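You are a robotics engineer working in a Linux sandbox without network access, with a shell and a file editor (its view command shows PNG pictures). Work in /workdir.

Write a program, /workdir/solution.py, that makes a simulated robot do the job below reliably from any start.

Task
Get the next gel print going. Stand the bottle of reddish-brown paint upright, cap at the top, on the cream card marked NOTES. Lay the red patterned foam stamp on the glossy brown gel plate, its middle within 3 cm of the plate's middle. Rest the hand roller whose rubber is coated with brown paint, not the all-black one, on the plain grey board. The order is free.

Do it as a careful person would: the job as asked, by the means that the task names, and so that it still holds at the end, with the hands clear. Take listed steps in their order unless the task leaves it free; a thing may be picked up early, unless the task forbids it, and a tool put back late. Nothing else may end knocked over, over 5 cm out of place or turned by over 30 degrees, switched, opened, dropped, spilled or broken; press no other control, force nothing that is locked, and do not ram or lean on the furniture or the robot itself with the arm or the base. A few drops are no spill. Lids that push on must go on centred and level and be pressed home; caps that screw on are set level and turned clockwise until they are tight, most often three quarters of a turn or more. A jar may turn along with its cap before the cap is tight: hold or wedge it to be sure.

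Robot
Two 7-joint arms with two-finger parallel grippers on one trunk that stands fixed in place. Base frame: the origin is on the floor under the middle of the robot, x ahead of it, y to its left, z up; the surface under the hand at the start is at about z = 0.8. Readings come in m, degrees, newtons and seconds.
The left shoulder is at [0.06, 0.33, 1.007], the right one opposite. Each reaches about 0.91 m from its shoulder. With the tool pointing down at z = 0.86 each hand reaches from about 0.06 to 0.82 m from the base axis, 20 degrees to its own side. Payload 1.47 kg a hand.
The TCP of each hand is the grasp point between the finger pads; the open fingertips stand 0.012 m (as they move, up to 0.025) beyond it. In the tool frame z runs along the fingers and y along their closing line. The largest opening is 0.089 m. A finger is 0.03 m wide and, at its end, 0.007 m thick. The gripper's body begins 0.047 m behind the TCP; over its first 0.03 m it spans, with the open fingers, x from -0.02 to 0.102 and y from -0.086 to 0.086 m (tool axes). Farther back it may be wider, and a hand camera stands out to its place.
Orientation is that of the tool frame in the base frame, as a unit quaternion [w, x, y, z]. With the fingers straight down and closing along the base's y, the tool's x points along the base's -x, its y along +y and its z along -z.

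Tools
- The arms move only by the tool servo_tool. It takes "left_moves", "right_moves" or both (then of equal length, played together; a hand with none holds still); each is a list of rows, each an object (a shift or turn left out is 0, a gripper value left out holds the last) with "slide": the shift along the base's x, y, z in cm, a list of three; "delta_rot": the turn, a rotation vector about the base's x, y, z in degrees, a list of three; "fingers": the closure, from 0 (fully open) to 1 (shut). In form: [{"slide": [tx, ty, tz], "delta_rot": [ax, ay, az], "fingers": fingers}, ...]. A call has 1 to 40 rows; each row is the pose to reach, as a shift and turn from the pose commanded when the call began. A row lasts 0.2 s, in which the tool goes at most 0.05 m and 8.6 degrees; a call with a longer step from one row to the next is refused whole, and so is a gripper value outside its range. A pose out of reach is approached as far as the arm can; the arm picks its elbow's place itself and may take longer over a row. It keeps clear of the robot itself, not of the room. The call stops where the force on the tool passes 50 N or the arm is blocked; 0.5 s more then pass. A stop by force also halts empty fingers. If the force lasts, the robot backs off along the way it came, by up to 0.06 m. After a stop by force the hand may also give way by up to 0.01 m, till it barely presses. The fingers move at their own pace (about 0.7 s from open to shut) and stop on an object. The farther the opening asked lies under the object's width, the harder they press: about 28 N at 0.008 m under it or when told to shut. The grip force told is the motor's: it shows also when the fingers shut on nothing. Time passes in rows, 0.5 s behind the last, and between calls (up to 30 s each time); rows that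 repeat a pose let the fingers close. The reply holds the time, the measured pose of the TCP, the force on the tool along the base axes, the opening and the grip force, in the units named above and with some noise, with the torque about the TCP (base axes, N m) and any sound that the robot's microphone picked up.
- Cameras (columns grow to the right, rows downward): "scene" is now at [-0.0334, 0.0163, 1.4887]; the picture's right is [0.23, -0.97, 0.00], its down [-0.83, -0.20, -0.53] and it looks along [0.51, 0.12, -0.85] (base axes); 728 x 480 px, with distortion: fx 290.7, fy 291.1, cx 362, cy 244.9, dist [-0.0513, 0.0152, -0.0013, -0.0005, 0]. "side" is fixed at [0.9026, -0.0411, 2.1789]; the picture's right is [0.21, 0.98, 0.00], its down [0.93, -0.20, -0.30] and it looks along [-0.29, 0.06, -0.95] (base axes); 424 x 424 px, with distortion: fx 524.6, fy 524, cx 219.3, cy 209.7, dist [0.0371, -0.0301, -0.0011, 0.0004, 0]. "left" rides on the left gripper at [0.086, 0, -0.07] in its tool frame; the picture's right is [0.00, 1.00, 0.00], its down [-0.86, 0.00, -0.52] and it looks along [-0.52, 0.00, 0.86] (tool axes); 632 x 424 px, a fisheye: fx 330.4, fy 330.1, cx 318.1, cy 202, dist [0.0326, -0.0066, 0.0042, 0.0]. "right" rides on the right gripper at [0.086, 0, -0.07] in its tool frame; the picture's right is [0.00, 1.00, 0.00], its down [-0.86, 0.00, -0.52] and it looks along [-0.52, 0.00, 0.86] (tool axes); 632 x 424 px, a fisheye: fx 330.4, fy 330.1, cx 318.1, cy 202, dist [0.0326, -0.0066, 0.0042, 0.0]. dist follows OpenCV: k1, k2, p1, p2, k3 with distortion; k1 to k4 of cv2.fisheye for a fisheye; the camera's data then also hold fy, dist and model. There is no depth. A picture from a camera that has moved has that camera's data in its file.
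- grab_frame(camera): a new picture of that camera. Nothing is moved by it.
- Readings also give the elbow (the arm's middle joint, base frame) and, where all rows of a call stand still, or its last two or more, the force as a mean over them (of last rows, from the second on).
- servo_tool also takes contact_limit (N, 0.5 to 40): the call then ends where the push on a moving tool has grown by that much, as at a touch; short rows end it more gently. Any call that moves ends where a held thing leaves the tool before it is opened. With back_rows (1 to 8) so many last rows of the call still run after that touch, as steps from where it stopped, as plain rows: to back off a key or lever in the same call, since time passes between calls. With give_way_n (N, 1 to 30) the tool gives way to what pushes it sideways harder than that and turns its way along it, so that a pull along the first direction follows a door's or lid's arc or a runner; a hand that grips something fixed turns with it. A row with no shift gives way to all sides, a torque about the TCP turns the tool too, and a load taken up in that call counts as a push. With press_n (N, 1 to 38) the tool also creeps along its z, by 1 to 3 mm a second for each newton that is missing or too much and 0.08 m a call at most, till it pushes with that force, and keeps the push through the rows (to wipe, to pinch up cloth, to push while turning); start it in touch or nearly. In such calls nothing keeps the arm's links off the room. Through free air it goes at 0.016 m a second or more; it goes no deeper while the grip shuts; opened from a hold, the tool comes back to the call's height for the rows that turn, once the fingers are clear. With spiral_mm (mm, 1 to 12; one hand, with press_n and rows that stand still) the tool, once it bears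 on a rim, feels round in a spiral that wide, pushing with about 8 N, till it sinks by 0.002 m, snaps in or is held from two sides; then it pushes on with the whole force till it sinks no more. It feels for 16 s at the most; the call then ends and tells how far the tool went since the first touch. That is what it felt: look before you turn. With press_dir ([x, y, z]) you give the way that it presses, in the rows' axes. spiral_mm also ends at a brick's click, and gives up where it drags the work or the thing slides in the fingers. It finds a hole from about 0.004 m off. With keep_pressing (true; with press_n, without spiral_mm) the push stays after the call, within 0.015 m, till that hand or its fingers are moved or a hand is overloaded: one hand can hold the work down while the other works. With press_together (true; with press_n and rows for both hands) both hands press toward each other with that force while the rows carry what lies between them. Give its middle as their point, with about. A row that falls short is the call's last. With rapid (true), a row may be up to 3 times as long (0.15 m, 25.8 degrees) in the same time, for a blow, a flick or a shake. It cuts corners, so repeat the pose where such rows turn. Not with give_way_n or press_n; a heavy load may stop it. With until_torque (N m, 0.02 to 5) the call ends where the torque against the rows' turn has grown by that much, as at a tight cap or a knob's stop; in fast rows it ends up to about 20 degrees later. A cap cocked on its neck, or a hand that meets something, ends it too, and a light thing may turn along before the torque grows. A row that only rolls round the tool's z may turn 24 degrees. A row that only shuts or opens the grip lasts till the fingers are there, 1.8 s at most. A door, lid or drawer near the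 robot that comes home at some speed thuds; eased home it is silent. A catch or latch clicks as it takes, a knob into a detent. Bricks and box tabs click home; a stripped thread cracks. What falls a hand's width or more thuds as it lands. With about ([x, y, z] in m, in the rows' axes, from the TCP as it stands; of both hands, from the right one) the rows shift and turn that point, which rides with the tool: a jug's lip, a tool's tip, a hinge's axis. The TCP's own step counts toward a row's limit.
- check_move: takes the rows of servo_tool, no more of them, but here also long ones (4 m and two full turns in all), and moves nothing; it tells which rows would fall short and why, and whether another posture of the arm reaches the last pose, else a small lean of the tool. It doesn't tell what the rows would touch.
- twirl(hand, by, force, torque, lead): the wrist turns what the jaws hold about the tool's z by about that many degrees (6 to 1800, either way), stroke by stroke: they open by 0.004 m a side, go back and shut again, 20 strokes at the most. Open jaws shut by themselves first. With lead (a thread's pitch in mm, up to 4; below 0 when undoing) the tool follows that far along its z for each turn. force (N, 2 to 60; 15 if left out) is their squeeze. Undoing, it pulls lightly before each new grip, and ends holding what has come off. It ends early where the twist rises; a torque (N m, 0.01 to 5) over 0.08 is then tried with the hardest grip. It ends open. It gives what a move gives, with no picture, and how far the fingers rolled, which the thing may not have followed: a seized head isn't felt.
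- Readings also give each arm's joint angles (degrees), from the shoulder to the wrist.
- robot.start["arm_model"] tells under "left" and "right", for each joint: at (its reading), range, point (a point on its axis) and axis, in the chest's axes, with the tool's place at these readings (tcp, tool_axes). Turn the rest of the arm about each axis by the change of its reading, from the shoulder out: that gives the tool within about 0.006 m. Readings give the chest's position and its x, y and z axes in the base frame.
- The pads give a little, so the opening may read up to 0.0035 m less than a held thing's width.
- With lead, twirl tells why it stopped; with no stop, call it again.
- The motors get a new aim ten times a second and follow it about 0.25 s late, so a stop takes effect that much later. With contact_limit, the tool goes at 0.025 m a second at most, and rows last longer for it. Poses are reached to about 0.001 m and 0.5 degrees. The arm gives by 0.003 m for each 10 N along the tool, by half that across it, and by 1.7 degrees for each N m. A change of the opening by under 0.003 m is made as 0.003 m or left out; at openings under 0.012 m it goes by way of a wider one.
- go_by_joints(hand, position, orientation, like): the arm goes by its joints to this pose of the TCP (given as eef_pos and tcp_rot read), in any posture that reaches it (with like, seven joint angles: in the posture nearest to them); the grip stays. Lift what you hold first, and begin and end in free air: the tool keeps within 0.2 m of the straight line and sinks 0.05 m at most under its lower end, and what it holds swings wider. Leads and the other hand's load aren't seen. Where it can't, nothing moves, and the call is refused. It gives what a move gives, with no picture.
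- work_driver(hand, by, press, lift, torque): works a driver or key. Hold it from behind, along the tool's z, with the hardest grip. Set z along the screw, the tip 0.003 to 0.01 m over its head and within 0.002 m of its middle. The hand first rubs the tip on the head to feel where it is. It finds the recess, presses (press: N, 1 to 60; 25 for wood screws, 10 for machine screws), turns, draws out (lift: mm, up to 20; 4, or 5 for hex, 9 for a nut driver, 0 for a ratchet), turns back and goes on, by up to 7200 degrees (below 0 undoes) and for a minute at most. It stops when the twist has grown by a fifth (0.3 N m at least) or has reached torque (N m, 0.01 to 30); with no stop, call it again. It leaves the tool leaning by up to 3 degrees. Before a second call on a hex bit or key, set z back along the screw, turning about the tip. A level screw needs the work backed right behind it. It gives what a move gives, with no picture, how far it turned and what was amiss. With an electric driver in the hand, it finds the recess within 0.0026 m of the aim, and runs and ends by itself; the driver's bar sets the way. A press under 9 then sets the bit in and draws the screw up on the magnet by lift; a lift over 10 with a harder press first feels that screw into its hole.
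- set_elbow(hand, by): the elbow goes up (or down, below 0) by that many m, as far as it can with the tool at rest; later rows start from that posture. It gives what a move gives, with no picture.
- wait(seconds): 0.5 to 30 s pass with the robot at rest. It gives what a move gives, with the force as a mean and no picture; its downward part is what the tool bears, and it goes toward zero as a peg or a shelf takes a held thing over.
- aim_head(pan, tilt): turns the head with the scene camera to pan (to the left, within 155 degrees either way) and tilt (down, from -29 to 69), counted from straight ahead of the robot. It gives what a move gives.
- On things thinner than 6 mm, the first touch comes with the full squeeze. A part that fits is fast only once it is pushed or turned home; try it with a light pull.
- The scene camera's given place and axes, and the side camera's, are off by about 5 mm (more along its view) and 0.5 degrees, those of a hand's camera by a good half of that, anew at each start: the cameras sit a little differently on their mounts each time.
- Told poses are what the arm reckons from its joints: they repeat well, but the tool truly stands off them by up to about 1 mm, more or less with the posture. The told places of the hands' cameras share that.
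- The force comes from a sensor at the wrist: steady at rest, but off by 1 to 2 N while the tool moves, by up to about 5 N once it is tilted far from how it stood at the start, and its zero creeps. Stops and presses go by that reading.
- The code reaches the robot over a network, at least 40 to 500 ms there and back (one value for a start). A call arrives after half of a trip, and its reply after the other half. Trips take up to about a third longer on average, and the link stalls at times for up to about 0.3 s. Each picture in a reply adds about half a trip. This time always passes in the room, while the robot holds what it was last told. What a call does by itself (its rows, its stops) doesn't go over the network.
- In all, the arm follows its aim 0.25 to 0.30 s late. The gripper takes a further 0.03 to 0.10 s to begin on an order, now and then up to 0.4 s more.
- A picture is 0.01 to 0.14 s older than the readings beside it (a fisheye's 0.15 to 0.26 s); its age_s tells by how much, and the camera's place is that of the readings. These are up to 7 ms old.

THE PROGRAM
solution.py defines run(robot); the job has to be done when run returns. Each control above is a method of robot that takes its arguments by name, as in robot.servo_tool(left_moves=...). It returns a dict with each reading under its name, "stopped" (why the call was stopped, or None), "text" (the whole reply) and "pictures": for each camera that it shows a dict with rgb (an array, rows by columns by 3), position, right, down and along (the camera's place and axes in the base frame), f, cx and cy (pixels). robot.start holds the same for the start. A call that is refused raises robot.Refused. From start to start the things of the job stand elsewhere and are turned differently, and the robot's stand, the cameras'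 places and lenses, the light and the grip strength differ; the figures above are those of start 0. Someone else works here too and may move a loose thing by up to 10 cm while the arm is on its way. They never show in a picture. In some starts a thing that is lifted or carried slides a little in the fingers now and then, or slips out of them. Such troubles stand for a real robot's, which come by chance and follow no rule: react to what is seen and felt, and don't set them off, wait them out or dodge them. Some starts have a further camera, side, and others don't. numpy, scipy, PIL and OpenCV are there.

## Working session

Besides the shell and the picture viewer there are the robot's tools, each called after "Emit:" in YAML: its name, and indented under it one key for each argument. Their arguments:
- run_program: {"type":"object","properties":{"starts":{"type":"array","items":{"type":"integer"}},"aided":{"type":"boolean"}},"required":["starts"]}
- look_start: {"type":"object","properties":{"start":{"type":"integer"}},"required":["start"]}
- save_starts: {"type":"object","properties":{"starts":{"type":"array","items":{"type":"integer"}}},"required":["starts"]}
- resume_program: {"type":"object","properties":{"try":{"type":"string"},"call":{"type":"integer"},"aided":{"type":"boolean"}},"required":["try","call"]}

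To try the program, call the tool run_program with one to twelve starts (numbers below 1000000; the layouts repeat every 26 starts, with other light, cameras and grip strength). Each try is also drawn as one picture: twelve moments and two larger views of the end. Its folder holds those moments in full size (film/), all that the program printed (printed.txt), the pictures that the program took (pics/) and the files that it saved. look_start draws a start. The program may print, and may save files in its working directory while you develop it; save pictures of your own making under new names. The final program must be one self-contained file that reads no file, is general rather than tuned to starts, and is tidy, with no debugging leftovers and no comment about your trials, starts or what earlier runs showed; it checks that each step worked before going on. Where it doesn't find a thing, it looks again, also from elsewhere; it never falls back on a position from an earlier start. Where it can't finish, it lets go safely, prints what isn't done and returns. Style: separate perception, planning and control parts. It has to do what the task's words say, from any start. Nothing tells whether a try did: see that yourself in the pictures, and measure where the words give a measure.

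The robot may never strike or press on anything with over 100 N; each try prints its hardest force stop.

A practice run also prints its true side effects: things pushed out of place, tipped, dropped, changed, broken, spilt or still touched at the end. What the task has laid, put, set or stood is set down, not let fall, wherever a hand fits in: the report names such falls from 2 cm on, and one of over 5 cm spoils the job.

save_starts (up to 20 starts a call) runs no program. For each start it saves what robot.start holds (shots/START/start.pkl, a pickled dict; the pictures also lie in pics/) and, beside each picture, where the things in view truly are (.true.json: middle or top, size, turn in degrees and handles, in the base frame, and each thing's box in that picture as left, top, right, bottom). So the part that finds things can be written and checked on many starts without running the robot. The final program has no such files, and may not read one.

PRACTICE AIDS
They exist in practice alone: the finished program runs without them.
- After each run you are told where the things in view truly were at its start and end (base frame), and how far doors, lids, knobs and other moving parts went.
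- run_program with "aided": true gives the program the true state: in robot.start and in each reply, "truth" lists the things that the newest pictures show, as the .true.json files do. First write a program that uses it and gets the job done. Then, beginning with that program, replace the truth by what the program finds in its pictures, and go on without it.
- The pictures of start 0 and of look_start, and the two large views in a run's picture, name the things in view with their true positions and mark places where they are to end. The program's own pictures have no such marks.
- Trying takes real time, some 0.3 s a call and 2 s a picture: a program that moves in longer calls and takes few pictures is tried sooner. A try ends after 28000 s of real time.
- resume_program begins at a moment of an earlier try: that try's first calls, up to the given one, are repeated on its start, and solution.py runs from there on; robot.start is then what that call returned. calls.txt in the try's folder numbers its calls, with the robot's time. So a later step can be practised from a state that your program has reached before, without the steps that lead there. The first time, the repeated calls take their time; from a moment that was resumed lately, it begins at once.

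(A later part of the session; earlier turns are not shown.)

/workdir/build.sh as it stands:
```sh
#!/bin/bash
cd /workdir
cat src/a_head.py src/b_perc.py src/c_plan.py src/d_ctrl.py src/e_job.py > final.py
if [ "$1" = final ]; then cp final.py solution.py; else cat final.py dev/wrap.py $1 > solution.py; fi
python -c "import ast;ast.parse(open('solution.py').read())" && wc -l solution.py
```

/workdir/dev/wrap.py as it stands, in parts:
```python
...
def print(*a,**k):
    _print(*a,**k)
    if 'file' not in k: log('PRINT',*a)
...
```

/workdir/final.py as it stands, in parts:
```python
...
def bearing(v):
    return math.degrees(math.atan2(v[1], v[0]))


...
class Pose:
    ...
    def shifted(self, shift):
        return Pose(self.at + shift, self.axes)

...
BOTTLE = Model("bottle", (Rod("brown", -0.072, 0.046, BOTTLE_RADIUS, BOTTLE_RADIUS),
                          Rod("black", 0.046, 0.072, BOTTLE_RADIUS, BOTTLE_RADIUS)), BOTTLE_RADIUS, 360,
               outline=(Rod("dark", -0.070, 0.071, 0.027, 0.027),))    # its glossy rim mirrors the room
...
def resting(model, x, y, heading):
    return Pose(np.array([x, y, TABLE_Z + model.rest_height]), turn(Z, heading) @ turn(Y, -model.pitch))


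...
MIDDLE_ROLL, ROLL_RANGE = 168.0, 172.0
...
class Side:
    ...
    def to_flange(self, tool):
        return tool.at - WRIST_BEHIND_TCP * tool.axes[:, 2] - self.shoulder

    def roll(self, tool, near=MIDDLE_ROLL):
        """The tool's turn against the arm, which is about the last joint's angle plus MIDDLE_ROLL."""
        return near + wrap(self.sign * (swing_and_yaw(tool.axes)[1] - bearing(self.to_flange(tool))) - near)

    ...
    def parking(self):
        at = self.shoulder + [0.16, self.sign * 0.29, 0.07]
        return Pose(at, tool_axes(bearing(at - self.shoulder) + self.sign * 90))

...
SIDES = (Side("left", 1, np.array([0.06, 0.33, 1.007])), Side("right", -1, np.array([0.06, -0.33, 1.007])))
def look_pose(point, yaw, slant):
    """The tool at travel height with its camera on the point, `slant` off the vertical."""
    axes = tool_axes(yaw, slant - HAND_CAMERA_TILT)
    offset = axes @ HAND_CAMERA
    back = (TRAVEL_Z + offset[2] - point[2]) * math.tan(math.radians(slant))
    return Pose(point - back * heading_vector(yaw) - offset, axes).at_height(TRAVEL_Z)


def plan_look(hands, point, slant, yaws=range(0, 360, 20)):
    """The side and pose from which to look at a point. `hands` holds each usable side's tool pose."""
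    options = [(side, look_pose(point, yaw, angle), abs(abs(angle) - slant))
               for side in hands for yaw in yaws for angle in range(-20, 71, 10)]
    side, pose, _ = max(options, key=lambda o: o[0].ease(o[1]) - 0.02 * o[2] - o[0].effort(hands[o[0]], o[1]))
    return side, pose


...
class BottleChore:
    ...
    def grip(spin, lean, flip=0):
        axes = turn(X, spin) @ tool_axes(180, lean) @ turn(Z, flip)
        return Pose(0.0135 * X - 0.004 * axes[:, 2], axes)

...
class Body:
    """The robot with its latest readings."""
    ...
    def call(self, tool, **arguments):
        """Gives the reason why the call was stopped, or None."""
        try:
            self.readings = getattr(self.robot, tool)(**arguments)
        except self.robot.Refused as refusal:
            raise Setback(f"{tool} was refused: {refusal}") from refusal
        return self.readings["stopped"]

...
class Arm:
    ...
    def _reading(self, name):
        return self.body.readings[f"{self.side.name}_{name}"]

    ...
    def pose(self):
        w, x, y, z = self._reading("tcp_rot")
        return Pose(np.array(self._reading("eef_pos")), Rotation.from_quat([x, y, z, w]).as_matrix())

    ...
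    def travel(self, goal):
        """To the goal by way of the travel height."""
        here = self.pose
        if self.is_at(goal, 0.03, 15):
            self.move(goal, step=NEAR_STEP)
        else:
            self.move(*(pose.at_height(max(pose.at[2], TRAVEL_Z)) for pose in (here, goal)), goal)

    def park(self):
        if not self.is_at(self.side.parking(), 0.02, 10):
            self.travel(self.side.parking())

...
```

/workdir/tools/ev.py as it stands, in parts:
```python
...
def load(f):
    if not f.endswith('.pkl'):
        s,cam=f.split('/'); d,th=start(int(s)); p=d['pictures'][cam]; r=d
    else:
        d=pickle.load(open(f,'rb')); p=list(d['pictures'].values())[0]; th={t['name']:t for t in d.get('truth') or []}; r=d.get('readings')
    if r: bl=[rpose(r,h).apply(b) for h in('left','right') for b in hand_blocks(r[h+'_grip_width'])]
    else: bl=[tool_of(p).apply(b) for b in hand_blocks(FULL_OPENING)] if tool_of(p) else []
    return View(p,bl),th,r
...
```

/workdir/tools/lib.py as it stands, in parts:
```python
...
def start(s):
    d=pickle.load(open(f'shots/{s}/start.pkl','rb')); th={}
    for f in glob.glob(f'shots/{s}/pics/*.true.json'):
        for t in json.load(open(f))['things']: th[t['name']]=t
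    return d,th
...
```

View /workdir/start0/pics/000_scene.png

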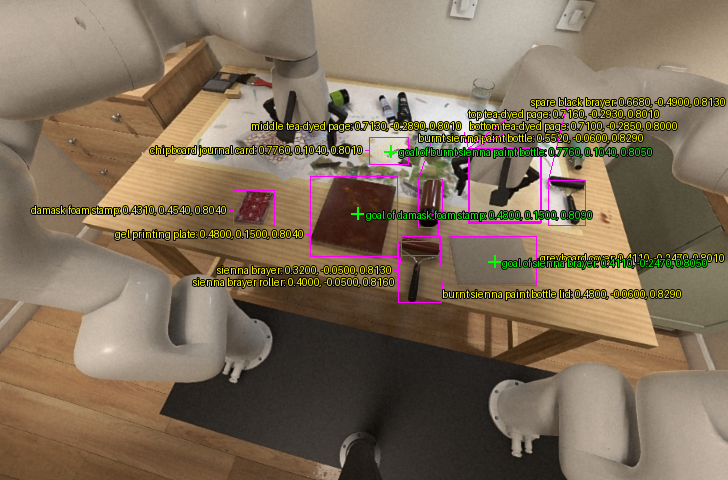

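```bash
cd /workdir && ls runs && cat tools/lib.py tools/evb.py tools/plan1.py dev/x1.py && ls runs/*/snap* | wc -l && ls shots
```

```text
003_start0
004_start0
005_start0
006_start2
007_start2
008_start0
009_start0
009_start2
010_start1
010_start3
010_start4
010_start5
010_start6
010_start7
011_start1
import pickle,json,glob,os,math
import numpy as np,cv2
def proj(p,P):
    X=(np.asarray(P,float)-p['position'])@np.array([p['right'],p['down'],p['along']]).T
    x,y,z=X[...,0],X[...,1],X[...,2]; k=p['dist']
    if p['model']=='fisheye':
        r=np.hypot(x,y)+1e-12; t=np.arctan2(r,z); t2=t*t
        s=t*(1+t2*(k[0]+t2*(k[1]+t2*(k[2]+t2*k[3]))))/r; u,v=x*s,y*s
    else:
        a,b=x/z,y/z; r2=a*a+b*b; s=1+r2*(k[0]+r2*(k[1]+r2*k[4]))
        u=a*s+2*k[2]*a*b+k[3]*(r2+2*a*a); v=b*s+k[2]*(r2+2*b*b)+2*k[3]*a*b
    return np.stack([u*p['f']+p['cx'],v*p['fy']+p['cy']],-1)
def patch(p,c,yaw,size,res,z=None):
    a=math.radians(yaw); u=np.array([math.cos(a),math.sin(a),0]); v=np.array([-u[1],u[0],0])
    s=np.arange(-size[0]/2,size[0]/2+1e-9,res); t=-np.arange(-size[1]/2,size[1]/2+1e-9,res)
    c=np.array(c,float)
    if z is not None: c[2]=z
    uv=proj(p,c+s[None,:,None]*u+t[:,None,None]*v).astype(np.float32)
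    return cv2.remap(p['rgb'],uv[...,0],uv[...,1],cv2.INTER_CUBIC),uv
def start(s):
    d=pickle.load(open(f'shots/{s}/start.pkl','rb')); th={}
    for f in glob.glob(f'shots/{s}/pics/*.true.json'):
        for t in json.load(open(f))['things']: th[t['name']]=t
    return d,th
def snap(f):
    d=pickle.load(open(f,'rb')); return list(d['pictures'].values())[0],{t['name']:t for t in d.get('truth',[])}
exec(open('tools/ev.py').read())
import os
if len(sys.argv)>1 and os.path.exists(sys.argv[1]): exec(open(sys.argv[1]).read())
files=[f'{s}/scene' for s in range(0,26,2)]+[f'{s}/right' for s in range(1,26,2)]
files+=[f for f in sorted(glob.glob('runs/006_start2/snap_*'))if f.split('_')[-2] in('12','17','20','22','23','24','33','35')]
for r,ns in (('009_start0',(13,15,17,19,26,27,29,38,40,41,45,49,53,55,56,58,59,62)),('009_start2',(10,14,17,19,20,21,22,23,24,26,28,30,31,35,38))):
    files+=[glob.glob(f'runs/{r}/snap_{n:02d}_*')[0] for n in ns]
G={}
for f in files:
    v,th,_=load(f); tp=truepose('bottle',th)
    if tp is None: continue
    up=tp[0][2]>0.85; good,bad=(UPRIGHT_BOTTLE,BOTTLE) if up else (BOTTLE,UPRIGHT_BOTTLE)
    ax=Z if up else heading_vector(tp[1] or 180); inc=math.degrees(math.asin(abs(unit(v.eye-tp[0])@ax)))
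    px=v.project(tp[0]+np.array([[0.07],[-0.07]])*ax)
    if px.min()<0 or px[:,0].max()>v.picture['rgb'].shape[1] or px[:,1].max()>v.picture['rgb'].shape[0]: continue
    a=area_round(tp[0],0.25); g,b=find_shape(v,good,a),find_shape(v,bad,a)
    far=[find_shape(v,m,ar) for m in (good,bad) for ar in ((0.2,1.05,tp[0][1]+0.2,0.8),(0.2,1.05,-0.8,tp[0][1]-0.2))]
    fq=max([x.quality for x in far if x and flat_distance(x.pose.at,tp[0])>0.15]+[0])
    e=err(g,th) if g else ([99,99],99)
    cam='scene' if 'scene' in f else 'hand'
    if '-v' in sys.argv: print(f[-28:].ljust(28),'up' if up else 'ly',f'inc{inc:3.0f} d{np.linalg.norm(v.eye-tp[0]):.2f} q{g.quality if g else 0:.2f} other{b.quality if b else 0:.2f} far{fq:.2f}',e[0],e[1])
    G.setdefault((cam,up,inc>52),[]).append((g.quality if g else 0,b.quality if b else 0,fq,np.linalg.norm(e[0]),abs(e[1])))
for k in sorted(G):
    a=np.array(G[k]); print(k,len(a),f'q min {a[:,0].min():.2f} med {np.median(a[:,0]):.2f} | other max {a[:,1].max():.2f} | far max {a[:,2].max():.2f} | err med {np.median(a[:,3]):.0f} max {a[:,3].max():.0f} | ang med {np.median(a[:,4]):.1f} max {a[:,4].max():.1f}')
import sys,time; sys.path.insert(0,'tools')
from lib import *
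exec(open('final.py').read())
exec(open('dev/wrap.py').read().split('LOG=')[0]); exec('def truepose'+open('dev/wrap.py').read().split('def truepose')[1].split('class Spy')[0])
for s in range(26):
    d,th=start(s); job=Job.__new__(Job); job.known={}
    for m in (STAMP,PLATE,BOARD,CARD,ROLLER,BOTTLE):
        c,h=truepose(m.name,th); job.known[m.name]=Sighting(m,resting(m,c[0],c[1],h),1)
    out=f'{s:2d}'; t=time.time()
    for ch in CHORES:
        try: tr=job.plan(ch,{sd:sd.parking() for sd in SIDES})
        except Setback as e: out+=' | NONE'; continue
        thing=job.known[ch.thing.name]; held=tr.pick.inverse()@thing.pose; load=held.apply(ch.thing.corners())
        obs=[o for o in job.obstacles(ch) if o.model is not ch.place]
        ps=plan_carry(tr.side,tr.pick,tr.place,load,ch.carry_gap,obs)
        hand=np.concatenate(hand_blocks(ch.opening))
        g=lambda P: min(o.gap(P) for o in obs)*1000
        out+=f" | {tr.side.name[0]} x{held.inverse().at[0]*1000:3.0f} e{tr.side.ease(tr.pick):.1f}/{tr.side.ease(tr.place):.1f} r{tr.side.roll(tr.pick):3.0f}>{tr.side.roll(tr.place):3.0f} h{min(o.gap(tr.pick.apply(hand)) for o in job.obstacles(ch))*1000:3.0f} n{len(ps)} c{g(np.concatenate([p.apply(load) for p in ps])):3.0f}/{g(np.concatenate([p.apply(hand) for p in ps])):3.0f}"
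        if ch is BottleChore: out+=f" lean{math.degrees(math.acos(-tr.pick.axes[2,2])):.0f}"
        job.known[ch.thing.name]=Sighting(thing.model,tr.place@held,1)
    print(out,f'{time.time()-t:.1f}s')
def run(robot):
    body=Body(robot); arm=body.arms[SIDES[0]]
    b=resting(BOTTLE,0.597,-0.11,180)
    print(body.readings['left_joint angles'],body.readings['left_elbow'])
    for lean in (28,18):
        pick=b@BottleChore.grip(0,lean); start=arm.pose
        rows=[{"slide": (100 * (p.at - start.at)).tolist(),"delta_rot": np.degrees(Rotation.from_matrix(p.axes @ start.axes.T).as_rotvec()).tolist()} for p in arm.side.path([start,pick],0.02)]
        r=robot.check_move(left_moves=rows); print(lean,arm.side.ease(pick),{k:v for k,v in r.items() if k!='truth'})
    pick=b@BottleChore.grip(0,28)
    try: arm.move(pick.shifted(-0.02*pick.axes[:,2]),step=0.01)
    except Setback as e: print(e)
    print(body.readings['text'][:900])
696
0
1
10
11
12
13
14
15
16
17
18
19
2
20
21
22
23
24
25
3
4
5
6
7
8
9
```

```bash
cd /workdir && python -c "
import pickle
d=pickle.load(open('shots/0/start.pkl','rb'))
print([k for k in d])
for h in ('left','right'):
    m=d['arm_model'][h]; print(h)
    for k,v in m.items():
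        if isinstance(v,list) and isinstance(v[0],dict):
            for j in v: print('  ',j)
        else: print(' ',k,v)
for s in range(26):
    d=pickle.load(open(f'shots/{s}/start.pkl','rb')); print(s,d['left_joint angles'],d['right_joint angles'],d['chest position'],d['left_eef_pos'][2],d['right_eef_pos'][2])
"; cat runs/011_start1/printed.txt | cut -c1-1500
```

```text
['stopped', 'text', 'clock', 'left_eef_pos', 'left_tcp_rot', 'left_ft_force', 'left_wrist_torque', 'left_grip_width', 'left_finger_force', 'left_joint angles', 'left_elbow', 'right_eef_pos', 'right_tcp_rot', 'right_ft_force', 'right_wrist_torque', 'right_grip_width', 'right_finger_force', 'right_joint angles', 'right_elbow', 'chest position', 'chest axes', 'head pan, tilt', 'pictures', 'arm_model']
left
  at [64.54, -23.12, -41.33, 114.56, -15.28, 83.35, -152.82]
  range [[-175.0, 175.0], [-116.0, 118.0], [-175.0, 175.0], [-3.0, 181.0], [-175.0, 175.0], [-95.0, 178.0], [-175.0, 175.0]]
  point [[0.06, 0.33, 0.0], [0.06, 0.33, 0.0], [0.0105, 0.4339, 0.2695], [0.0574, 0.416, 0.285], [0.3765, 0.2738, 0.3202], [0.3765, 0.2738, 0.3202], [0.4443, 0.239, 0.2233]]
  axis [[0.0, 0.0, -1.0], [0.9029, 0.4298, 0.0], [0.1688, -0.3545, -0.9197], [0.417, 0.8711, -0.2593], [-0.8824, 0.4564, 0.1141], [0.4596, 0.8881, 0.0026], [-0.0027, -0.0015, 1.0]]
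  slides [False, False, False, False, False, False, False]
  tcp [0.4447, 0.2392, 0.0735]
  tool_axes [[-1.0, 0.0033, -0.0027], [0.0033, 1.0, 0.0015], [0.0027, 0.0015, -1.0]]
right
  at [83.29, -18.74, -50.91, 119.84, -15.15, 72.8, -141.44]
  range [[-175.0, 175.0], [-116.0, 118.0], [-175.0, 175.0], [-3.0, 181.0], [-175.0, 175.0], [-95.0, 178.0], [-175.0, 175.0]]
  point [[0.06, -0.33, 0.0], [0.06, -0.33, 0.0], [0.049, -0.4235, 0.2775], [0.0931, -0.3971, 0.2881], [0.3791, -0.1956, 0.2584], [0.3791, -0.1956, 0.2584], [0.4387, -0.1483, 0.1614]]
  axis [[0.0, 0.0, 1.0], [-0.9932, 0.1168, 0.0], [-0.0375, -0.3191, 0.947], [-0.5404, 0.8036, 0.2494], [0.7478, 0.5946, -0.2954], [-0.6224, 0.7827, -0.0004], [0.0005, 0.0, -1.0]]
  slides [False, False, False, False, False, False, False]
  tcp [0.4388, -0.1483, 0.0116]
  tool_axes [[-1.0, 0.0012, -0.0005], [0.0012, 1.0, 0.0], [0.0005, 0.0, -1.0]]
0 [64.5, -23.1, -41.3, 114.6, -15.3, 83.4, -152.8] [83.3, -18.7, -50.9, 119.8, -15.2, 72.8, -141.4] [-0.0, -0.0, 1.0069] 1.0804 1.0187
1 [37.8, -21.8, -16.1, 125.3, -6.1, 75.7, -155.5] [81.8, -28.9, -46.9, 115.7, -20.7, 85.3, -139.5] [0.0, -0.0, 1.007] 1.0413 1.0781
2 [37.8, -22.3, -16.5, 127.8, -6.5, 73.8, -155.7] [83.3, -27.4, -49.1, 118.1, -20.6, 81.2, -139.0] [-0.0001, 0.0, 1.0071] 1.0287 1.0556
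3 [61.0, -31.9, -23.2, 120.0, -11.8, 89.8, -139.1] [53.6, -9.6, -24.6, 119.1, -4.3, 69.6, -149.2] [-0.0001, -0.0, 1.007] 1.1095 1.0106
4 [36.4, -24.1, -15.5, 121.0, -6.3, 82.4, -156.9] [57.7, -23.3, -19.6, 114.8, -7.6, 87.4, -140.1] [0.0001, 0.0002, 1.007] 1.0791 1.1094
5 [72.1, -28.3, -60.7, 117.3, -25.1, 78.7, -160.1] [62.2, -22.5, -23.3, 120.4, -8.8, 80.5, -138.0] [-0.0, 0.0001, 1.007] 1.031 1.0685
6 [38.0, -21.6, -16.1, 125.7, -6.0, 75.2, -155.5] [63.3, -31.3, -24.9, 121.1, -12.6, 87.9, -137.8] [-0.0001, -0.0002, 1.0071] 1.0381 1.0982
7 [61.1, -23.4, -22.4, 118.6, -8.8, 83.3, -138.6] [84.7, -24.4, -50.0, 115.8, -18.8, 81.0, -139.5] [0.0002, 0.0003, 1.0069] 1.0844 1.0598
8 [36.9, -24.7, -16.7, 128.0, -7.1, 75.8, -156.6] [81.4, -28.0, -48.5, 121.4, -21.1, 78.8, -139.3] [-0.0001, 0.0001, 1.007] 1.0385 1.0398
9 [42.9, -9.3, -14.7, 118.5, -2.4, 70.7, -150.9] [-82.9, 35.2, 104.9, 108.3, -34.2, 83.3, -150.4] [-0.0002, 0.0001, 1.0071] 1.0162 1.0317
10 [37.0, -21.8, -14.8, 117.5, -5.6, 83.8, -156.3] [81.5, -27.7, -49.4, 123.4, -21.3, 76.4, -139.2] [0.0001, 0.0001, 1.0071] 1.0899 1.025
11 [35.2, -27.3, -15.8, 122.7, -7.2, 83.7, -158.1] [86.3, -21.0, -51.2, 113.5, -16.5, 80.4, -140.1] [0.0001, -0.0001, 1.0068] 1.0827 1.0621
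12 [37.0, -24.2, -16.5, 127.5, -7.0, 75.8, -156.4] [59.3, -22.8, -20.9, 116.8, -8.0, 84.7, -139.2] [-0.0001, -0.0, 1.007] 1.0389 1.0945
13 [52.0, -9.0, -22.5, 116.2, -3.7, 72.3, -149.2] [78.6, -34.6, -47.3, 126.5, -25.1, 79.7, -138.3] [0.0001, -0.0001, 1.007] 1.0261 1.029
14 [52.1, -31.8, -17.5, 121.3, -9.2, 89.3, -142.8] [57.9, -25.0, -20.2, 117.3, -8.3, 86.4, -140.1] [0.0, -0.0001, 1.0069] 1.108 1.1017
15 [68.2, -23.9, -46.9, 116.3, -17.4, 81.0, -153.4] [80.7, -29.9, -49.2, 125.3, -22.9, 76.3, -138.7] [-0.0, 0.0002, 1.0068] 1.0618 1.0204
16 [62.5, -27.9, -23.9, 118.2, -10.7, 87.7, -138.4] [84.1, -17.3, -50.6, 115.7, -13.7, 75.7, -141.8] [-0.0002, -0.0001, 1.0068] 1.104 1.0393
17 [38.6, -18.2, -14.6, 118.7, -4.6, 78.9, -154.5] [83.3, -17.7, -49.7, 114.4, -13.7, 77.6, -141.9] [0.0, -0.0, 1.007] 1.0645 1.0493
18 [40.1, -13.4, -13.7, 116.9, -3.3, 76.1, -152.6] [77.4, -36.6, -44.7, 123.4, -24.9, 84.9, -138.7] [-0.0001, 0.0, 1.007] 1.0497 1.0577
19 [62.6, -26.4, -23.6, 116.3, -10.3, 88.1, -138.5] [84.2, -22.2, -50.2, 116.7, -17.2, 78.4, -140.3] [0.0002, 0.0, 1.0069] 1.1094 1.048
20 [39.3, -31.1, -19.7, 121.9, -10.1, 87.8, -157.4] [35.9, -10.9, 3.3, 111.9, 0.6, 78.9, -141.1] [-0.0, -0.0001, 1.0071] 1.0992 1.0686
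21 [40.2, -12.2, -13.1, 112.7, -2.8, 79.2, -152.1] [79.9, -32.4, -45.9, 119.4, -22.7, 84.9, -139.0] [-0.0001, 0.0, 1.007] 1.069 1.0681
22 [83.4, -49.4, -42.0, 117.8, -31.2, 101.4, -133.4] [82.7, -17.6, -48.7, 112.5, -13.4, 79.7, -142.1] [-0.0, -0.0001, 1.0072] 1.1123 1.0624
23 [80.7, -46.4, -46.4, 127.7, -31.7, 88.4, -134.2] [37.1, -7.1, -7.7, 111.0, -1.0, 75.9, -150.3] [0.0, 0.0001, 1.0071] 1.0456 1.0498
24 [38.6, -17.6, -14.4, 116.8, -4.4, 80.3, -154.3] [77.5, -38.1, -41.6, 115.2, -24.3, 94.5, -139.6] [0.0, 0.0, 1.007] 1.073 1.1138
25 [39.3, -14.9, -14.3, 122.5, -3.8, 71.9, -153.3] [78.1, -36.2, -45.8, 124.3, -25.1, 83.2, -138.4] [0.0, -0.0002, 1.0069] 1.0239 1.0492
[175.2, -65.7, -94.8, 93.1, -93.9, 83.9, -89.6] [0.3319, 0.2999, 1.124]
28 1.0 {'stopped': None, 'text': 'left hand would fall short: row 5 (row 5: joint 1 at its end (1 is at the shoulder); short by 0.008 m and 0.0 degrees; another posture of the arm reaches the last pose)', 'left hand would fall short': 'row 5 (row 5: joint 1 at its end (1 is at the shoulder); short by 0.008 m and 0.0 degrees; another posture of the arm reaches the last pose)', 'pictures': {}}
18 1.0 {'stopped': None, 'text': 'left hand would fall short: row 2, 3, 4, 5 (row 2: joint 1 at its end (1 is at the shoulder); short by 0.016 m and 2.0 degrees; another posture of the arm reaches the last pose)', 'left hand would fall short': 'row 2, 3, 4, 5 (row 2: joint 1 at its end (1 is at the shoulder); short by 0.016 m and 2.0 degrees; another posture of the arm reaches the last pose)', 'pictures': {}}
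clock: 227.7
left_eef_pos: [0.5723, -0.1103, 0.8498]
left_tcp_rot: [0.24, 0.0, 0.971, 0.001]
left_ft_force: [1.9, -0.6, 1.2]
left_wrist_torque: [0.12, 0.32, 0.06]
left_grip_width: 0.0888
left_finger_force: 0.1
left_joint angles: [175.5, -77.8, -92.7, 90.4, -105.5, 85.6, -93.0]
left_elbow: [0.3499, 0.2999, 1.066]
right_eef_pos: [0.2199, -0.62, 1.077]
right_tcp_rot: [-0.003, 0.969, 0.248, 0.0]
right_ft_force: [0.2, 0.0, 0.0]
right_wrist_torque: [0.0, 0.03, 0.01]
right_grip_width: 0.0449
right_finger_force: 0.1
right_joint angles: [22.0, -59.1, -47.1, 121.6, -39.8, 103.3, -46.5]
right_elbow: [-0.1421, -0.453, 1.188]
left joints allow a turn about the tool's z of: [80.0, -270.0]
chest position: [0.0, -0.0, 1.007]
chest axes: [[1.0, 0.0, 0.0], [0.0, 1.0, 0.0], [0.0, 0.0, 1.0]]
head pan, tilt: [0.1, 51.9]
```

```bash
cd /workdir && cat > dev/x2.py <<'EOF'
def run(robot):
    body=Body(robot); L,R=body.arms[SIDES[0]],body.arms[SIDES[1]]
    def show(t,a): print(t,a.side.name,a._reading('joint angles'),'elbow',a._reading('elbow'),'t',body.readings['clock'],body.readings['stopped'])
    def gbj(a,pose,like):
        x,y,z,w=Rotation.from_matrix(pose.axes).as_quat()
        try: body.call('go_by_joints',hand=a.side.name,position=pose.at.tolist(),orientation=[w,x,y,z],like=like)
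        except Setback as e: print(e)
    for a in (L,R): a.park(); show('park',a)
    card=look_pose(np.array([0.8,0.1,0.8]),0,20); b=resting(BOTTLE,0.597,-0.11,180); pick=b@BottleChore.grip(0,28); hover=pick.shifted(-0.16*pick.axes[:,2])
    plate=look_pose(np.array([0.48,0.1,0.8]),0,0)
    body.call('set_elbow',hand='left',by=0.3); show('elbow up',L)
    L.travel(plate); show('plate',L)
    L.travel(card); show('card',L)
    L.travel(hover); show('hover',L)
    L.travel(plate); show('plate',L)
    L.travel(card); show('card',L)
    q=L._reading('joint angles')
    gbj(L,card,[-bearing(L.side.to_flange(card)),20,0,110,0,90,L.side.roll(card)-MIDDLE_ROLL]); show('gbj',L); print(body.readings['text'][:200])
    L.travel(hover); show('hover',L)
    L.travel(plate); show('plate',L)
    L.travel(card); show('card',L)
    L.park(); show('park',L)
    L.travel(card); show('card',L)
    body.call('set_elbow',hand='left',by=0.3); show('elbow up',L)
    L.park(); show('park',L)
    p=L.side.parking()
    gbj(L,p,[-bearing(L.side.to_flange(p)),-20,0,110,0,90,L.side.roll(p)-MIDDLE_ROLL]); show('gbj',L)
    L.travel(card); show('card',L)
EOF
./build.sh dev/x2.py
```

```text
1188 solution.py
```

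Emit:
run_program:
  starts: [1]
  aided: true

```text
start 1: the program crashed; ended at 22 s after 5 calls; force stops 0; side effects: none; picture: runs/012_start1/film.png
truly, at the start (base frame, m): burnt sienna paint bottle middle [0.602, -0.11, 0.829], turned -90.0 degrees; chipboard journal card middle [0.802, 0.107, 0.801], turned -28.0 degrees; damask foam stamp middle [0.399, 0.396, 0.804], turned 106.0 degrees; gel plate face top [0.53, 0.1, 0.809], turned -90.0 degrees; sienna brayer middle [0.37, -0.1, 0.813], turned -90.0 degrees; greyboard cover middle [0.415, -0.286, 0.801], turned -62.0 degrees; sienna brayer roller middle [0.45, -0.1, 0.816], turned to -2.6 degrees (shut 0.0, open 360.0); burnt sienna paint bottle lid middle [0.53, -0.11, 0.829], turned to 0.0 degrees (shut 0.0, open 150.0); gel printing plate middle [0.53, 0.1, 0.804], turned -90.0 degrees
truly, at the end (base frame, m): burnt sienna paint bottle middle [0.602, -0.11, 0.829], turned -90.0 degrees; chipboard journal card middle [0.802, 0.107, 0.801], turned -28.0 degrees; damask foam stamp middle [0.399, 0.396, 0.804], turned 106.0 degrees; gel plate face top [0.53, 0.1, 0.809], turned -90.0 degrees; sienna brayer middle [0.37, -0.1, 0.813], turned -90.0 degrees; greyboard cover middle [0.415, -0.286, 0.801], turned -62.0 degrees; gel printing plate middle [0.53, 0.1, 0.804], turned -90.0 degrees; burnt sienna paint bottle lid middle [0.53, -0.11, 0.829], turned to 0.0 degrees (shut 0.0, open 150.0); sienna brayer roller middle [0.45, -0.1, 0.816], turned to -2.6 degrees (shut 0.0, open 360.0); small teal and brown print middle [0.843, 0.301, 0.8], its own corners [[0.76, 0.332, 0.8], [0.834, 0.213, 0.8], [0.926, 0.27, 0.801], [0.852, 0.389, 0.8]], 100% lying open;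 wave foam stamp middle [0.905, -0.081, 0.803], turned -99.0 degrees; pebble stencil middle [0.807, 0.412, 0.801], its own corners [[0.747, 0.619, 0.8], [0.601, 0.352, 0.802], [0.868, 0.205, 0.803], [1.014, 0.473, 0.8]], 100% lying open
truly, parts that move: sienna brayer roller turns from 0 (shut) to 360 (open) degrees: -2.6 at the start, -2.6 to -2.6 on the way, -2.6 at the end; burnt sienna paint bottle lid turns from 0 (shut) to 150 (open) degrees: 0 at the start, 0 to 0 on the way, 0 at the end
park left [-18.2, -35.0, -31.0, 125.0, -17.1, 86.1, -72.2] elbow [-0.0731, 0.3149, 1.273] t 5.6 None
park right [11.1, -50.6, -44.9, 123.3, -33.4, 96.2, -54.0] elbow [-0.132, -0.4062, 1.222] t 11.3 None
elbow up left [-51.1, -28.9, -7.7, 125.7, -3.6, 83.0, -86.5] elbow [-0.006, 0.26, 1.289] t 13.1 None
plate left [2.5, 38.5, 31.5, 62.4, -3.0, 110.7, -147.4] elbow [0.2759, 0.293, 1.209] t 19.6 None
Traceback (most recent call last):
  File "solution.py", line 1173, in run
    L.travel(card); show('card',L)
    ~~~~~~~~^^^^^^
  File "solution.py", line 843, in travel
    self.move(*(pose.at_height(max(pose.at[2], TRAVEL_Z)) for pose in (here, goal)), goal)
    ~~~~~~~~~^^^^^^^^^^^^^^^^^^^^^^^^^^^^^^^^^^^^^^^^^^^^^^^^^^^^^^^^^^^^^^^^^^^^^^^^^^^^^
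  File "solution.py", line 831, in move
    return self.follow(self.side.path([self.pose, *waypoints], step, roll), **options)
           ~~~~~~~~~~~^^^^^^^^^^^^^^^^^^^^^^^^^^^^^^^^^^^^^^^^^^^^^^^^^^^^^^^^^^^^^^^^
  File "solution.py", line 826, in follow
    raise Setback(f"the {self.side.name} arm fell short of its aim")
<run_path>.Setback: the left arm fell short of its aim
```

```bash
cd /workdir && cat > dev/x2.py <<'EOF'
def run(robot):
    body=Body(robot); L,R=body.arms[SIDES[0]],body.arms[SIDES[1]]
    def show(t,a): print(t,a.side.name[0],np.round(a._reading('joint angles')),'elbow',np.round(a._reading('elbow'),2),'t',body.readings['clock'],body.readings['stopped'] or '')
    def gbj(a,pose,like):
        x,y,z,w=Rotation.from_matrix(pose.axes).as_quat()
        try: body.call('go_by_joints',hand=a.side.name,position=pose.at.tolist(),orientation=[w,x,y,z],like=like)
        except Setback as e: print(e)
        show('gbj',a)
    def go(t,p):
        try: L.travel(p() if callable(p) else p)
        except Setback as e: print(e)
        show(t,L)
    def up(): body.call('set_elbow',hand='left',by=0.3); show('elbow up',L)
    for a in (L,R): a.park(); show('park',a)
    card=lambda: plan_look({L.side:L.pose},np.array([0.8,0.1,0.8]),0)[1]; b=resting(BOTTLE,0.597,-0.11,180); pick=b@BottleChore.grip(0,28); hover=pick.shifted(-0.16*pick.axes[:,2])
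    plate=lambda: plan_look({L.side:L.pose},np.array([0.48,0.1,0.8]),0)[1]; park=L.side.parking()
    go('plate',plate); go('card',card); go('hover',hover); go('plate',plate); go('card',card)
    p=L.pose
    gbj(L,p,[-bearing(L.side.to_flange(p)),20,0,110,0,90,L.side.roll(p)-MIDDLE_ROLL]); print(body.readings['text'][:200])
    go('hover',hover); go('plate',plate); go('card',card); go('park',park); go('card',card); up(); go('park',park); up()
    go('plate',plate); go('card',card); go('hover',hover); go('plate',plate); go('card',card); go('park',park)
EOF
./build.sh dev/x2.py
```

```text
1181 solution.py
```

Emit:
run_program:
  starts: [1]
  aided: true

```text
start 1: the program ran to its end; ended at 110 s after 25 calls; force stops 0; side effects: none; picture: runs/013_start1/film.png
truly, at the start (base frame, m): burnt sienna paint bottle middle [0.602, -0.11, 0.829], turned -90.0 degrees; chipboard journal card middle [0.802, 0.107, 0.801], turned -28.0 degrees; damask foam stamp middle [0.399, 0.396, 0.804], turned 106.0 degrees; gel plate face top [0.53, 0.1, 0.809], turned -90.0 degrees; sienna brayer middle [0.37, -0.1, 0.813], turned -90.0 degrees; greyboard cover middle [0.415, -0.286, 0.801], turned -62.0 degrees; sienna brayer roller middle [0.45, -0.1, 0.816], turned to -2.6 degrees (shut 0.0, open 360.0); burnt sienna paint bottle lid middle [0.53, -0.11, 0.829], turned to 0.0 degrees (shut 0.0, open 150.0); gel printing plate middle [0.53, 0.1, 0.804], turned -90.0 degrees
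truly, at the end (base frame, m): burnt sienna paint bottle middle [0.602, -0.11, 0.829], turned -90.0 degrees; chipboard journal card middle [0.802, 0.107, 0.801], turned -28.0 degrees; damask foam stamp middle [0.399, 0.396, 0.804], turned 106.0 degrees; gel plate face top [0.53, 0.1, 0.809], turned -90.0 degrees; sienna brayer middle [0.37, -0.1, 0.813], turned -90.0 degrees; greyboard cover middle [0.415, -0.286, 0.801], turned -62.0 degrees
truly, parts that move: sienna brayer roller turns from 0 (shut) to 360 (open) degrees: -2.6 at the start, -2.6 to -2.6 on the way, -2.6 at the end; burnt sienna paint bottle lid turns from 0 (shut) to 150 (open) degrees: 0 at the start, 0 to 0 on the way, 0 at the end; lime green paint bottle lid turns from 0 (shut) to 150 (open) degrees: 0 at the start, 0 to 0 on the way, 0 at the end
park l [-18. -35. -31. 125. -17.  86. -72.] elbow [-0.07  0.31  1.27] t 5.6 
park r [ 11. -51. -45. 123. -33.  96. -54.] elbow [-0.13 -0.41  1.22] t 11.3 
plate l [  24.   -3.  -13.  119.   33.   67. -103.] elbow [0.1  0.32 1.3 ] t 15.7 
card l [ 32.  33. -20.  80.  20.  38. -14.] elbow [0.24 0.24 1.23] t 20.8 
hover l [  52.   18.   -2.  100.  -28.   47. -113.] elbow [0.15 0.22 1.27] t 28.0 
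plate l [  19.   18.   -8.   90.   26.   93. -132.] elbow [0.19 0.29 1.27] t 32.1 
card l [ 38.  35. -30.  79.  28.  40. -19.] elbow [0.24 0.22 1.22] t 38.4 
gbj l [-15.  40.  46.  79. -38.  42.  17.] elbow [0.28 0.35 1.21] t 41.0 
clock: 41.0
left_eef_pos: [0.765, 0.1132, 0.9991]
left_tcp_rot: [0.048, 0.948, -0.167, 0.265]
left_ft_force: [2.1, -0.8, 0.7]
left_wrist_torque: [0.16, 0.3, 0.02]
left_grip_width: 0.0888
left_finger_f
hover l [ -0.  35.  66.  96. -62.  66. -96.] elbow [0.24 0.28 1.24] t 48.2 
plate l [ -44.   46.   82.   91.  -15.   88. -101.] elbow [0.25 0.44 1.21] t 52.3 
card l [-10.  37.  37.  80. -29.  40.  13.] elbow [0.27 0.34 1.22] t 58.7 
park l [-62. -29.   0. 126.   0.  83. -91.] elbow [0.02 0.25 1.29] t 64.0 
card l [-11.  38.  39.  79. -31.  41.  14.] elbow [0.27 0.34 1.21] t 69.4 
elbow up l [10. 32.  9. 80. -4. 37. -1.] elbow [0.26 0.29 1.23] t 71.0 
park l [-23. -34. -28. 125. -15.  85. -75.] elbow [-0.06  0.3   1.28] t 76.5 
elbow up l [-34. -31. -21. 126. -10.  84. -79.] elbow [-0.04  0.28  1.28] t 77.9 
plate l [   5.   -3.    6.  119.   34.   68. -104.] elbow [0.1  0.32 1.3 ] t 82.2 
card l [21. 32. -6. 80.  7. 37. -7.] elbow [0.25 0.26 1.23] t 87.1 
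hover l [  36.   19.   16.   99.  -36.   50. -108.] elbow [0.17 0.23 1.27] t 94.3 
plate l [   4.   18.   10.   91.   22.   91. -129.] elbow [0.2  0.31 1.27] t 98.4 
card l [ 26.  32. -12.  80.  14.  38. -11.] elbow [0.24 0.25 1.23] t 104.7 
park l [ -0. -43. -41. 124. -26.  91. -62.] elbow [-0.11  0.36  1.25] t 110.0
```

```bash
cd /workdir && for d in 009_start2 010_start3 010_start5; do echo == $d; grep -n -B1 "TRUE" runs/$d/log.txt | grep -v '^--' | cut -c1-210 | head -60; done
```

```text
== 009_start2
28-[24] t56 L n29   [0.5294, 0.0971, 0.8329] q7 24.6 F [0.1, 0.4, -0.1] w 0.0633 12.5 
29:      TRUE ask foam stamp [0.438, 0.361, 0.804] -> [0.525, 0.097, 0.814] yaw -146.0 -> -90.0 tilt 1  in left: [-4.  0. 19.]
55-[50] t108 R n40   [0.4236, -0.2804, 0.8493] q7 15.6 F [-0.1, 0.1, -1.6] w 0.0185 28.0 
56:      TRUE sienna brayer [0.387, -0.146, 0.813] -> [0.429, -0.28, 0.834] yaw -131.0 -> 87.0 tilt 4  in right: [ 6. -1. 15.]
57-[51] t109 R n5   [0.4542, -0.3491, 0.8496] q7 3.0 F [0.1, -0.2, -1.7] w 0.0185 28.2 
58:      TRUE sienna brayer [0.429, -0.28, 0.834] -> [0.459, -0.349, 0.834] yaw 87.0 -> 87.0 tilt 4  in right: [ 5. -0. 15.]
59-[52] t112 R n21 feel  [0.4545, -0.3489, 0.8302] q7 1.2 F [-0.1, 0.1, 0.7] w 0.0185 27.9 STOP 12 (right hand): the force on the tool changed by as mu
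60:      TRUE sienna brayer [0.459, -0.349, 0.834] -> [0.46, -0.349, 0.815] yaw 87.0 -> 87.0 tilt 2  in right: [ 6. -0. 15.]
92-[84] t174 L n40   [0.5818, -0.168, 0.911] q7 22.6 F [0.3, 0.0, -3.0] w 0.0577 24.3 
93:      TRUE a paint bottle [0.603, -0.108, 0.829] -> [0.584, -0.16, 0.886] yaw -90.0 -> 86.0 tilt 18  in left: [-23.  -0.  14.] lean 29.7
94-[85] t179 L n24   [0.8549, 0.0658, 0.9073] q7 22.6 F [0.4, -0.1, -2.2] w 0.0577 24.1 
95:      TRUE a paint bottle [0.584, -0.16, 0.886] -> [0.856, 0.065, 0.881] yaw 86.0 -> 96.0 tilt 2  in left: [-23.   1.  13.] lean 29.6
96-[86] t182 L n20 feel  [0.8552, 0.0653, 0.8963] q7 22.6 F [0.0, -0.3, -0.9] w 0.0577 24.6 STOP 9 (left hand): the force on the tool changed by as much
97:      TRUE a paint bottle [0.856, 0.065, 0.881] -> [0.857, 0.065, 0.871] yaw 96.0 -> 96.0 tilt 2  in left: [-21.  -0.  13.] lean 30.5
== 010_start3
25-[21] t49 L n7   [0.3264, 0.4868, 0.8208] q7 -3.9 F [-0.1, 0.1, 0.2] w 0.0887 0.0 
26:      TRUE ask foam stamp [0.328, 0.484, 0.804] -> [0.329, 0.488, 0.804] yaw 87.0 -> 87.0 tilt 0  in left: [ 2.  1. 17.]
27-[22] t52 L n10 feel  [0.3272, 0.4919, 0.8146] q7 -18.0 F [0.2, 0.1, 0.2] w 0.0887 0.0 
28:      TRUE ask foam stamp [0.329, 0.488, 0.804] -> [0.33, 0.492, 0.804] yaw 87.0 -> 87.0 tilt 0  in left: [ 3. -0. 11.]
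30-[24] t61 L n24   [0.4811, 0.1506, 0.845] q7 21.2 F [0.1, 0.0, 0.2] w 0.0605 0.0 STOP 24 (left hand): the held thing left the tool; the comma
31:      TRUE ask foam stamp [0.329, 0.492, 0.805] -> [0.477, 0.164, 0.813] yaw 86.0 -> 90.0 tilt 0  in left: [ -4. -13.  32.]
57-[49] t114 R n36   [0.4056, -0.3102, 0.8494] q7 33.9 F [-0.1, 0.2, -1.9] w 0.018 19.7 
58:      TRUE sienna brayer [0.37, -0.081, 0.813] -> [0.398, -0.305, 0.834] yaw -45.0 -> -121.0 tilt 2  in right: [-10.  -1.  15.]
59-[50] t117 R n21 feel  [0.4064, -0.3101, 0.8306] q7 34.4 F [-0.7, 0.1, -0.4] w 0.018 19.8 STOP 12 (right hand): the force on the tool changed by as mu
60:      TRUE sienna brayer [0.398, -0.305, 0.834] -> [0.398, -0.305, 0.816] yaw -121.0 -> -121.0 tilt 2  in right: [-10.   0.  14.]
85-[75] t174 L n40   [0.5753, -0.1038, 0.909] q7 -4.7 F [0.4, 0.1, -3.1] w 0.0564 17.1 
86:      TRUE a paint bottle [0.553, -0.062, 0.829] -> [0.584, -0.132, 0.892] yaw -90.0 -> 27.0 tilt 3  in left: [-1. -1. 34.] lean 26.8
87-[76] t178 L n16   [0.7506, 0.137, 0.9093] q7 -53.8 F [0.5, 0.2, -3.2] w 0.0564 18.0 
88:      TRUE a paint bottle [0.584, -0.132, 0.892] -> [0.759, 0.109, 0.892] yaw 27.0 -> 28.0 tilt 3  in left: [-2. -1. 34.] lean 26.8
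89-[77] t182 L n21 feel  [0.7512, 0.1375, 0.8884] q7 -55.3 F [0.5, 0.0, -1.9] w 0.0564 17.9 STOP 14 (left hand): the force on the tool changed by as muc
90:      TRUE a paint bottle [0.759, 0.109, 0.892] -> [0.76, 0.11, 0.871] yaw 28.0 -> 28.0 tilt 3  in left: [-2. -1. 34.] lean 25.9
126-[113] t245 L n9   [0.7505, 0.1369, 0.9095] q7 -53.5 F [0.5, 0.0, -3.0] w 0.0575 19.3 
127:      TRUE a paint bottle [0.764, 0.112, 0.87] -> [0.752, 0.133, 0.891] yaw 29.0 -> 24.0 tilt 0  in left: [-14.  -0.  12.] lean 27.9
128-[114] t248 L n22 feel  [0.7514, 0.1375, 0.8881] q7 -55.0 F [0.5, -0.1, -2.2] w 0.0575 19.4 STOP 15 (left hand): the force on the tool changed by as muc
129:      TRUE a paint bottle [0.752, 0.133, 0.891] -> [0.753, 0.134, 0.87] yaw 24.0 -> 24.0 tilt 0  in left: [-14.  -1.  12.] lean 28.1
== 010_start5
28-[24] t58 L n34   [0.4769, 0.1823, 0.8452] q7 15.0 F [-0.3, -0.7, 0.1] w 0.0605 0.1 STOP 32 (left hand): the held thing left the tool; the comma
29:      TRUE ask foam stamp [0.45, 0.564, 0.805] -> [0.474, 0.217, 0.813] yaw -50.0 -> -91.0 tilt 0  in left: [ -3. -35.  32.]
51-[45] t88 L n8   [0.4786, 0.152, 0.8445] q7 18.3 F [-0.3, 0.4, -0.2] w 0.0632 13.1 
52:      TRUE ask foam stamp [0.474, 0.223, 0.814] -> [0.479, 0.152, 0.826] yaw -90.0 -> -90.0 tilt 1  in left: [ 0. -0. 19.]
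53-[46] t91 L n18 feel  [0.4788, 0.152, 0.8318] q7 17.2 F [-0.4, -0.4, 0.6] w 0.0632 13.5 STOP 10 (left hand): the force on the tool changed by as muc
54:      TRUE ask foam stamp [0.479, 0.152, 0.826] -> [0.479, 0.152, 0.813] yaw -90.0 -> -90.0 tilt 0  in left: [ 0. -0. 19.]
79-[71] t137 R n25   [0.3905, -0.2331, 0.8489] q7 -92.0 F [0.6, 0.3, -0.7] w 0.0181 28.4 
80:      TRUE sienna brayer [0.371, -0.058, 0.813] -> [0.394, -0.241, 0.833] yaw 72.0 -> 22.0 tilt 10  in right: [-9.  0. 16.]
81-[72] t140 R n21 feel  [0.3905, -0.2326, 0.8303] q7 -93.1 F [0.0, 0.0, 0.4] w 0.0181 28.0 STOP 12 (right hand): the force on the tool changed by as mu
82:      TRUE sienna brayer [0.394, -0.241, 0.833] -> [0.394, -0.24, 0.815] yaw 22.0 -> 22.0 tilt 2  in right: [-9.  1. 15.]
107-[97] t190 L n40   [0.652, -0.062, 0.9145] q7 3.2 F [-0.2, -0.2, -2.5] w 0.0575 28.5 
108:      TRUE a paint bottle [0.553, -0.062, 0.829] -> [0.666, -0.08, 0.893] yaw -90.0 -> 38.0 tilt 15  in left: [-6. -0. 31.] lean 27.5
109-[98] t194 L n19   [0.7633, 0.1823, 0.9091] q7 -37.6 F [0.2, -0.7, -2.9] w 0.0575 28.0 
110:      TRUE a paint bottle [0.666, -0.08, 0.893] -> [0.776, 0.162, 0.89] yaw 38.0 -> 44.0 tilt 0  in left: [-6. -1. 30.] lean 28.0
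111-[99] t198 L n21 feel  [0.7639, 0.182, 0.889] q7 -40.0 F [0.4, -0.7, -0.1] w 0.0575 27.7 STOP 14 (left hand): the force on the tool changed by as muc
112:      TRUE a paint bottle [0.776, 0.162, 0.89] -> [0.777, 0.161, 0.87] yaw 44.0 -> 44.0 tilt 0  in left: [-5. -1. 31.] lean 28.4
```

```bash
cd /workdir && ls runs/010_start3/pics | sed -n '1,12p' && sed -n '74,80p' runs/010_start3/calls.txt | cut -c1-150; ls runs/010_start3/pics | grep left.png | tr '\n' ' '
```

```text
000_left.json
000_left.png
000_right.json
000_right.png
000_scene.json
000_scene.png
000_side.json
000_side.png
007_scene.json
007_scene.png
011_left.json
011_left.png
74 165.1 s servo_tool
75 174.0 s servo_tool
76 178.1 s servo_tool
77 181.6 s servo_tool
78 182.9 s servo_tool
79 185.4 s servo_tool
80 191.0 s servo_tool
000_left.png 011_left.png 015_left.png 020_left.png 024_left.png 039_left.png 042_left.png 046_left.png 050_left.png 085_left.png 090_left.png 094_left.png 107_left.png 111_left.png 115_left.png 119_left.png 122_left.png 125_left.png 129_left.png 132_left.png 135_left.png 139_left.png 149_left.png 153_left.png 156_left.png 159_left.png 
```

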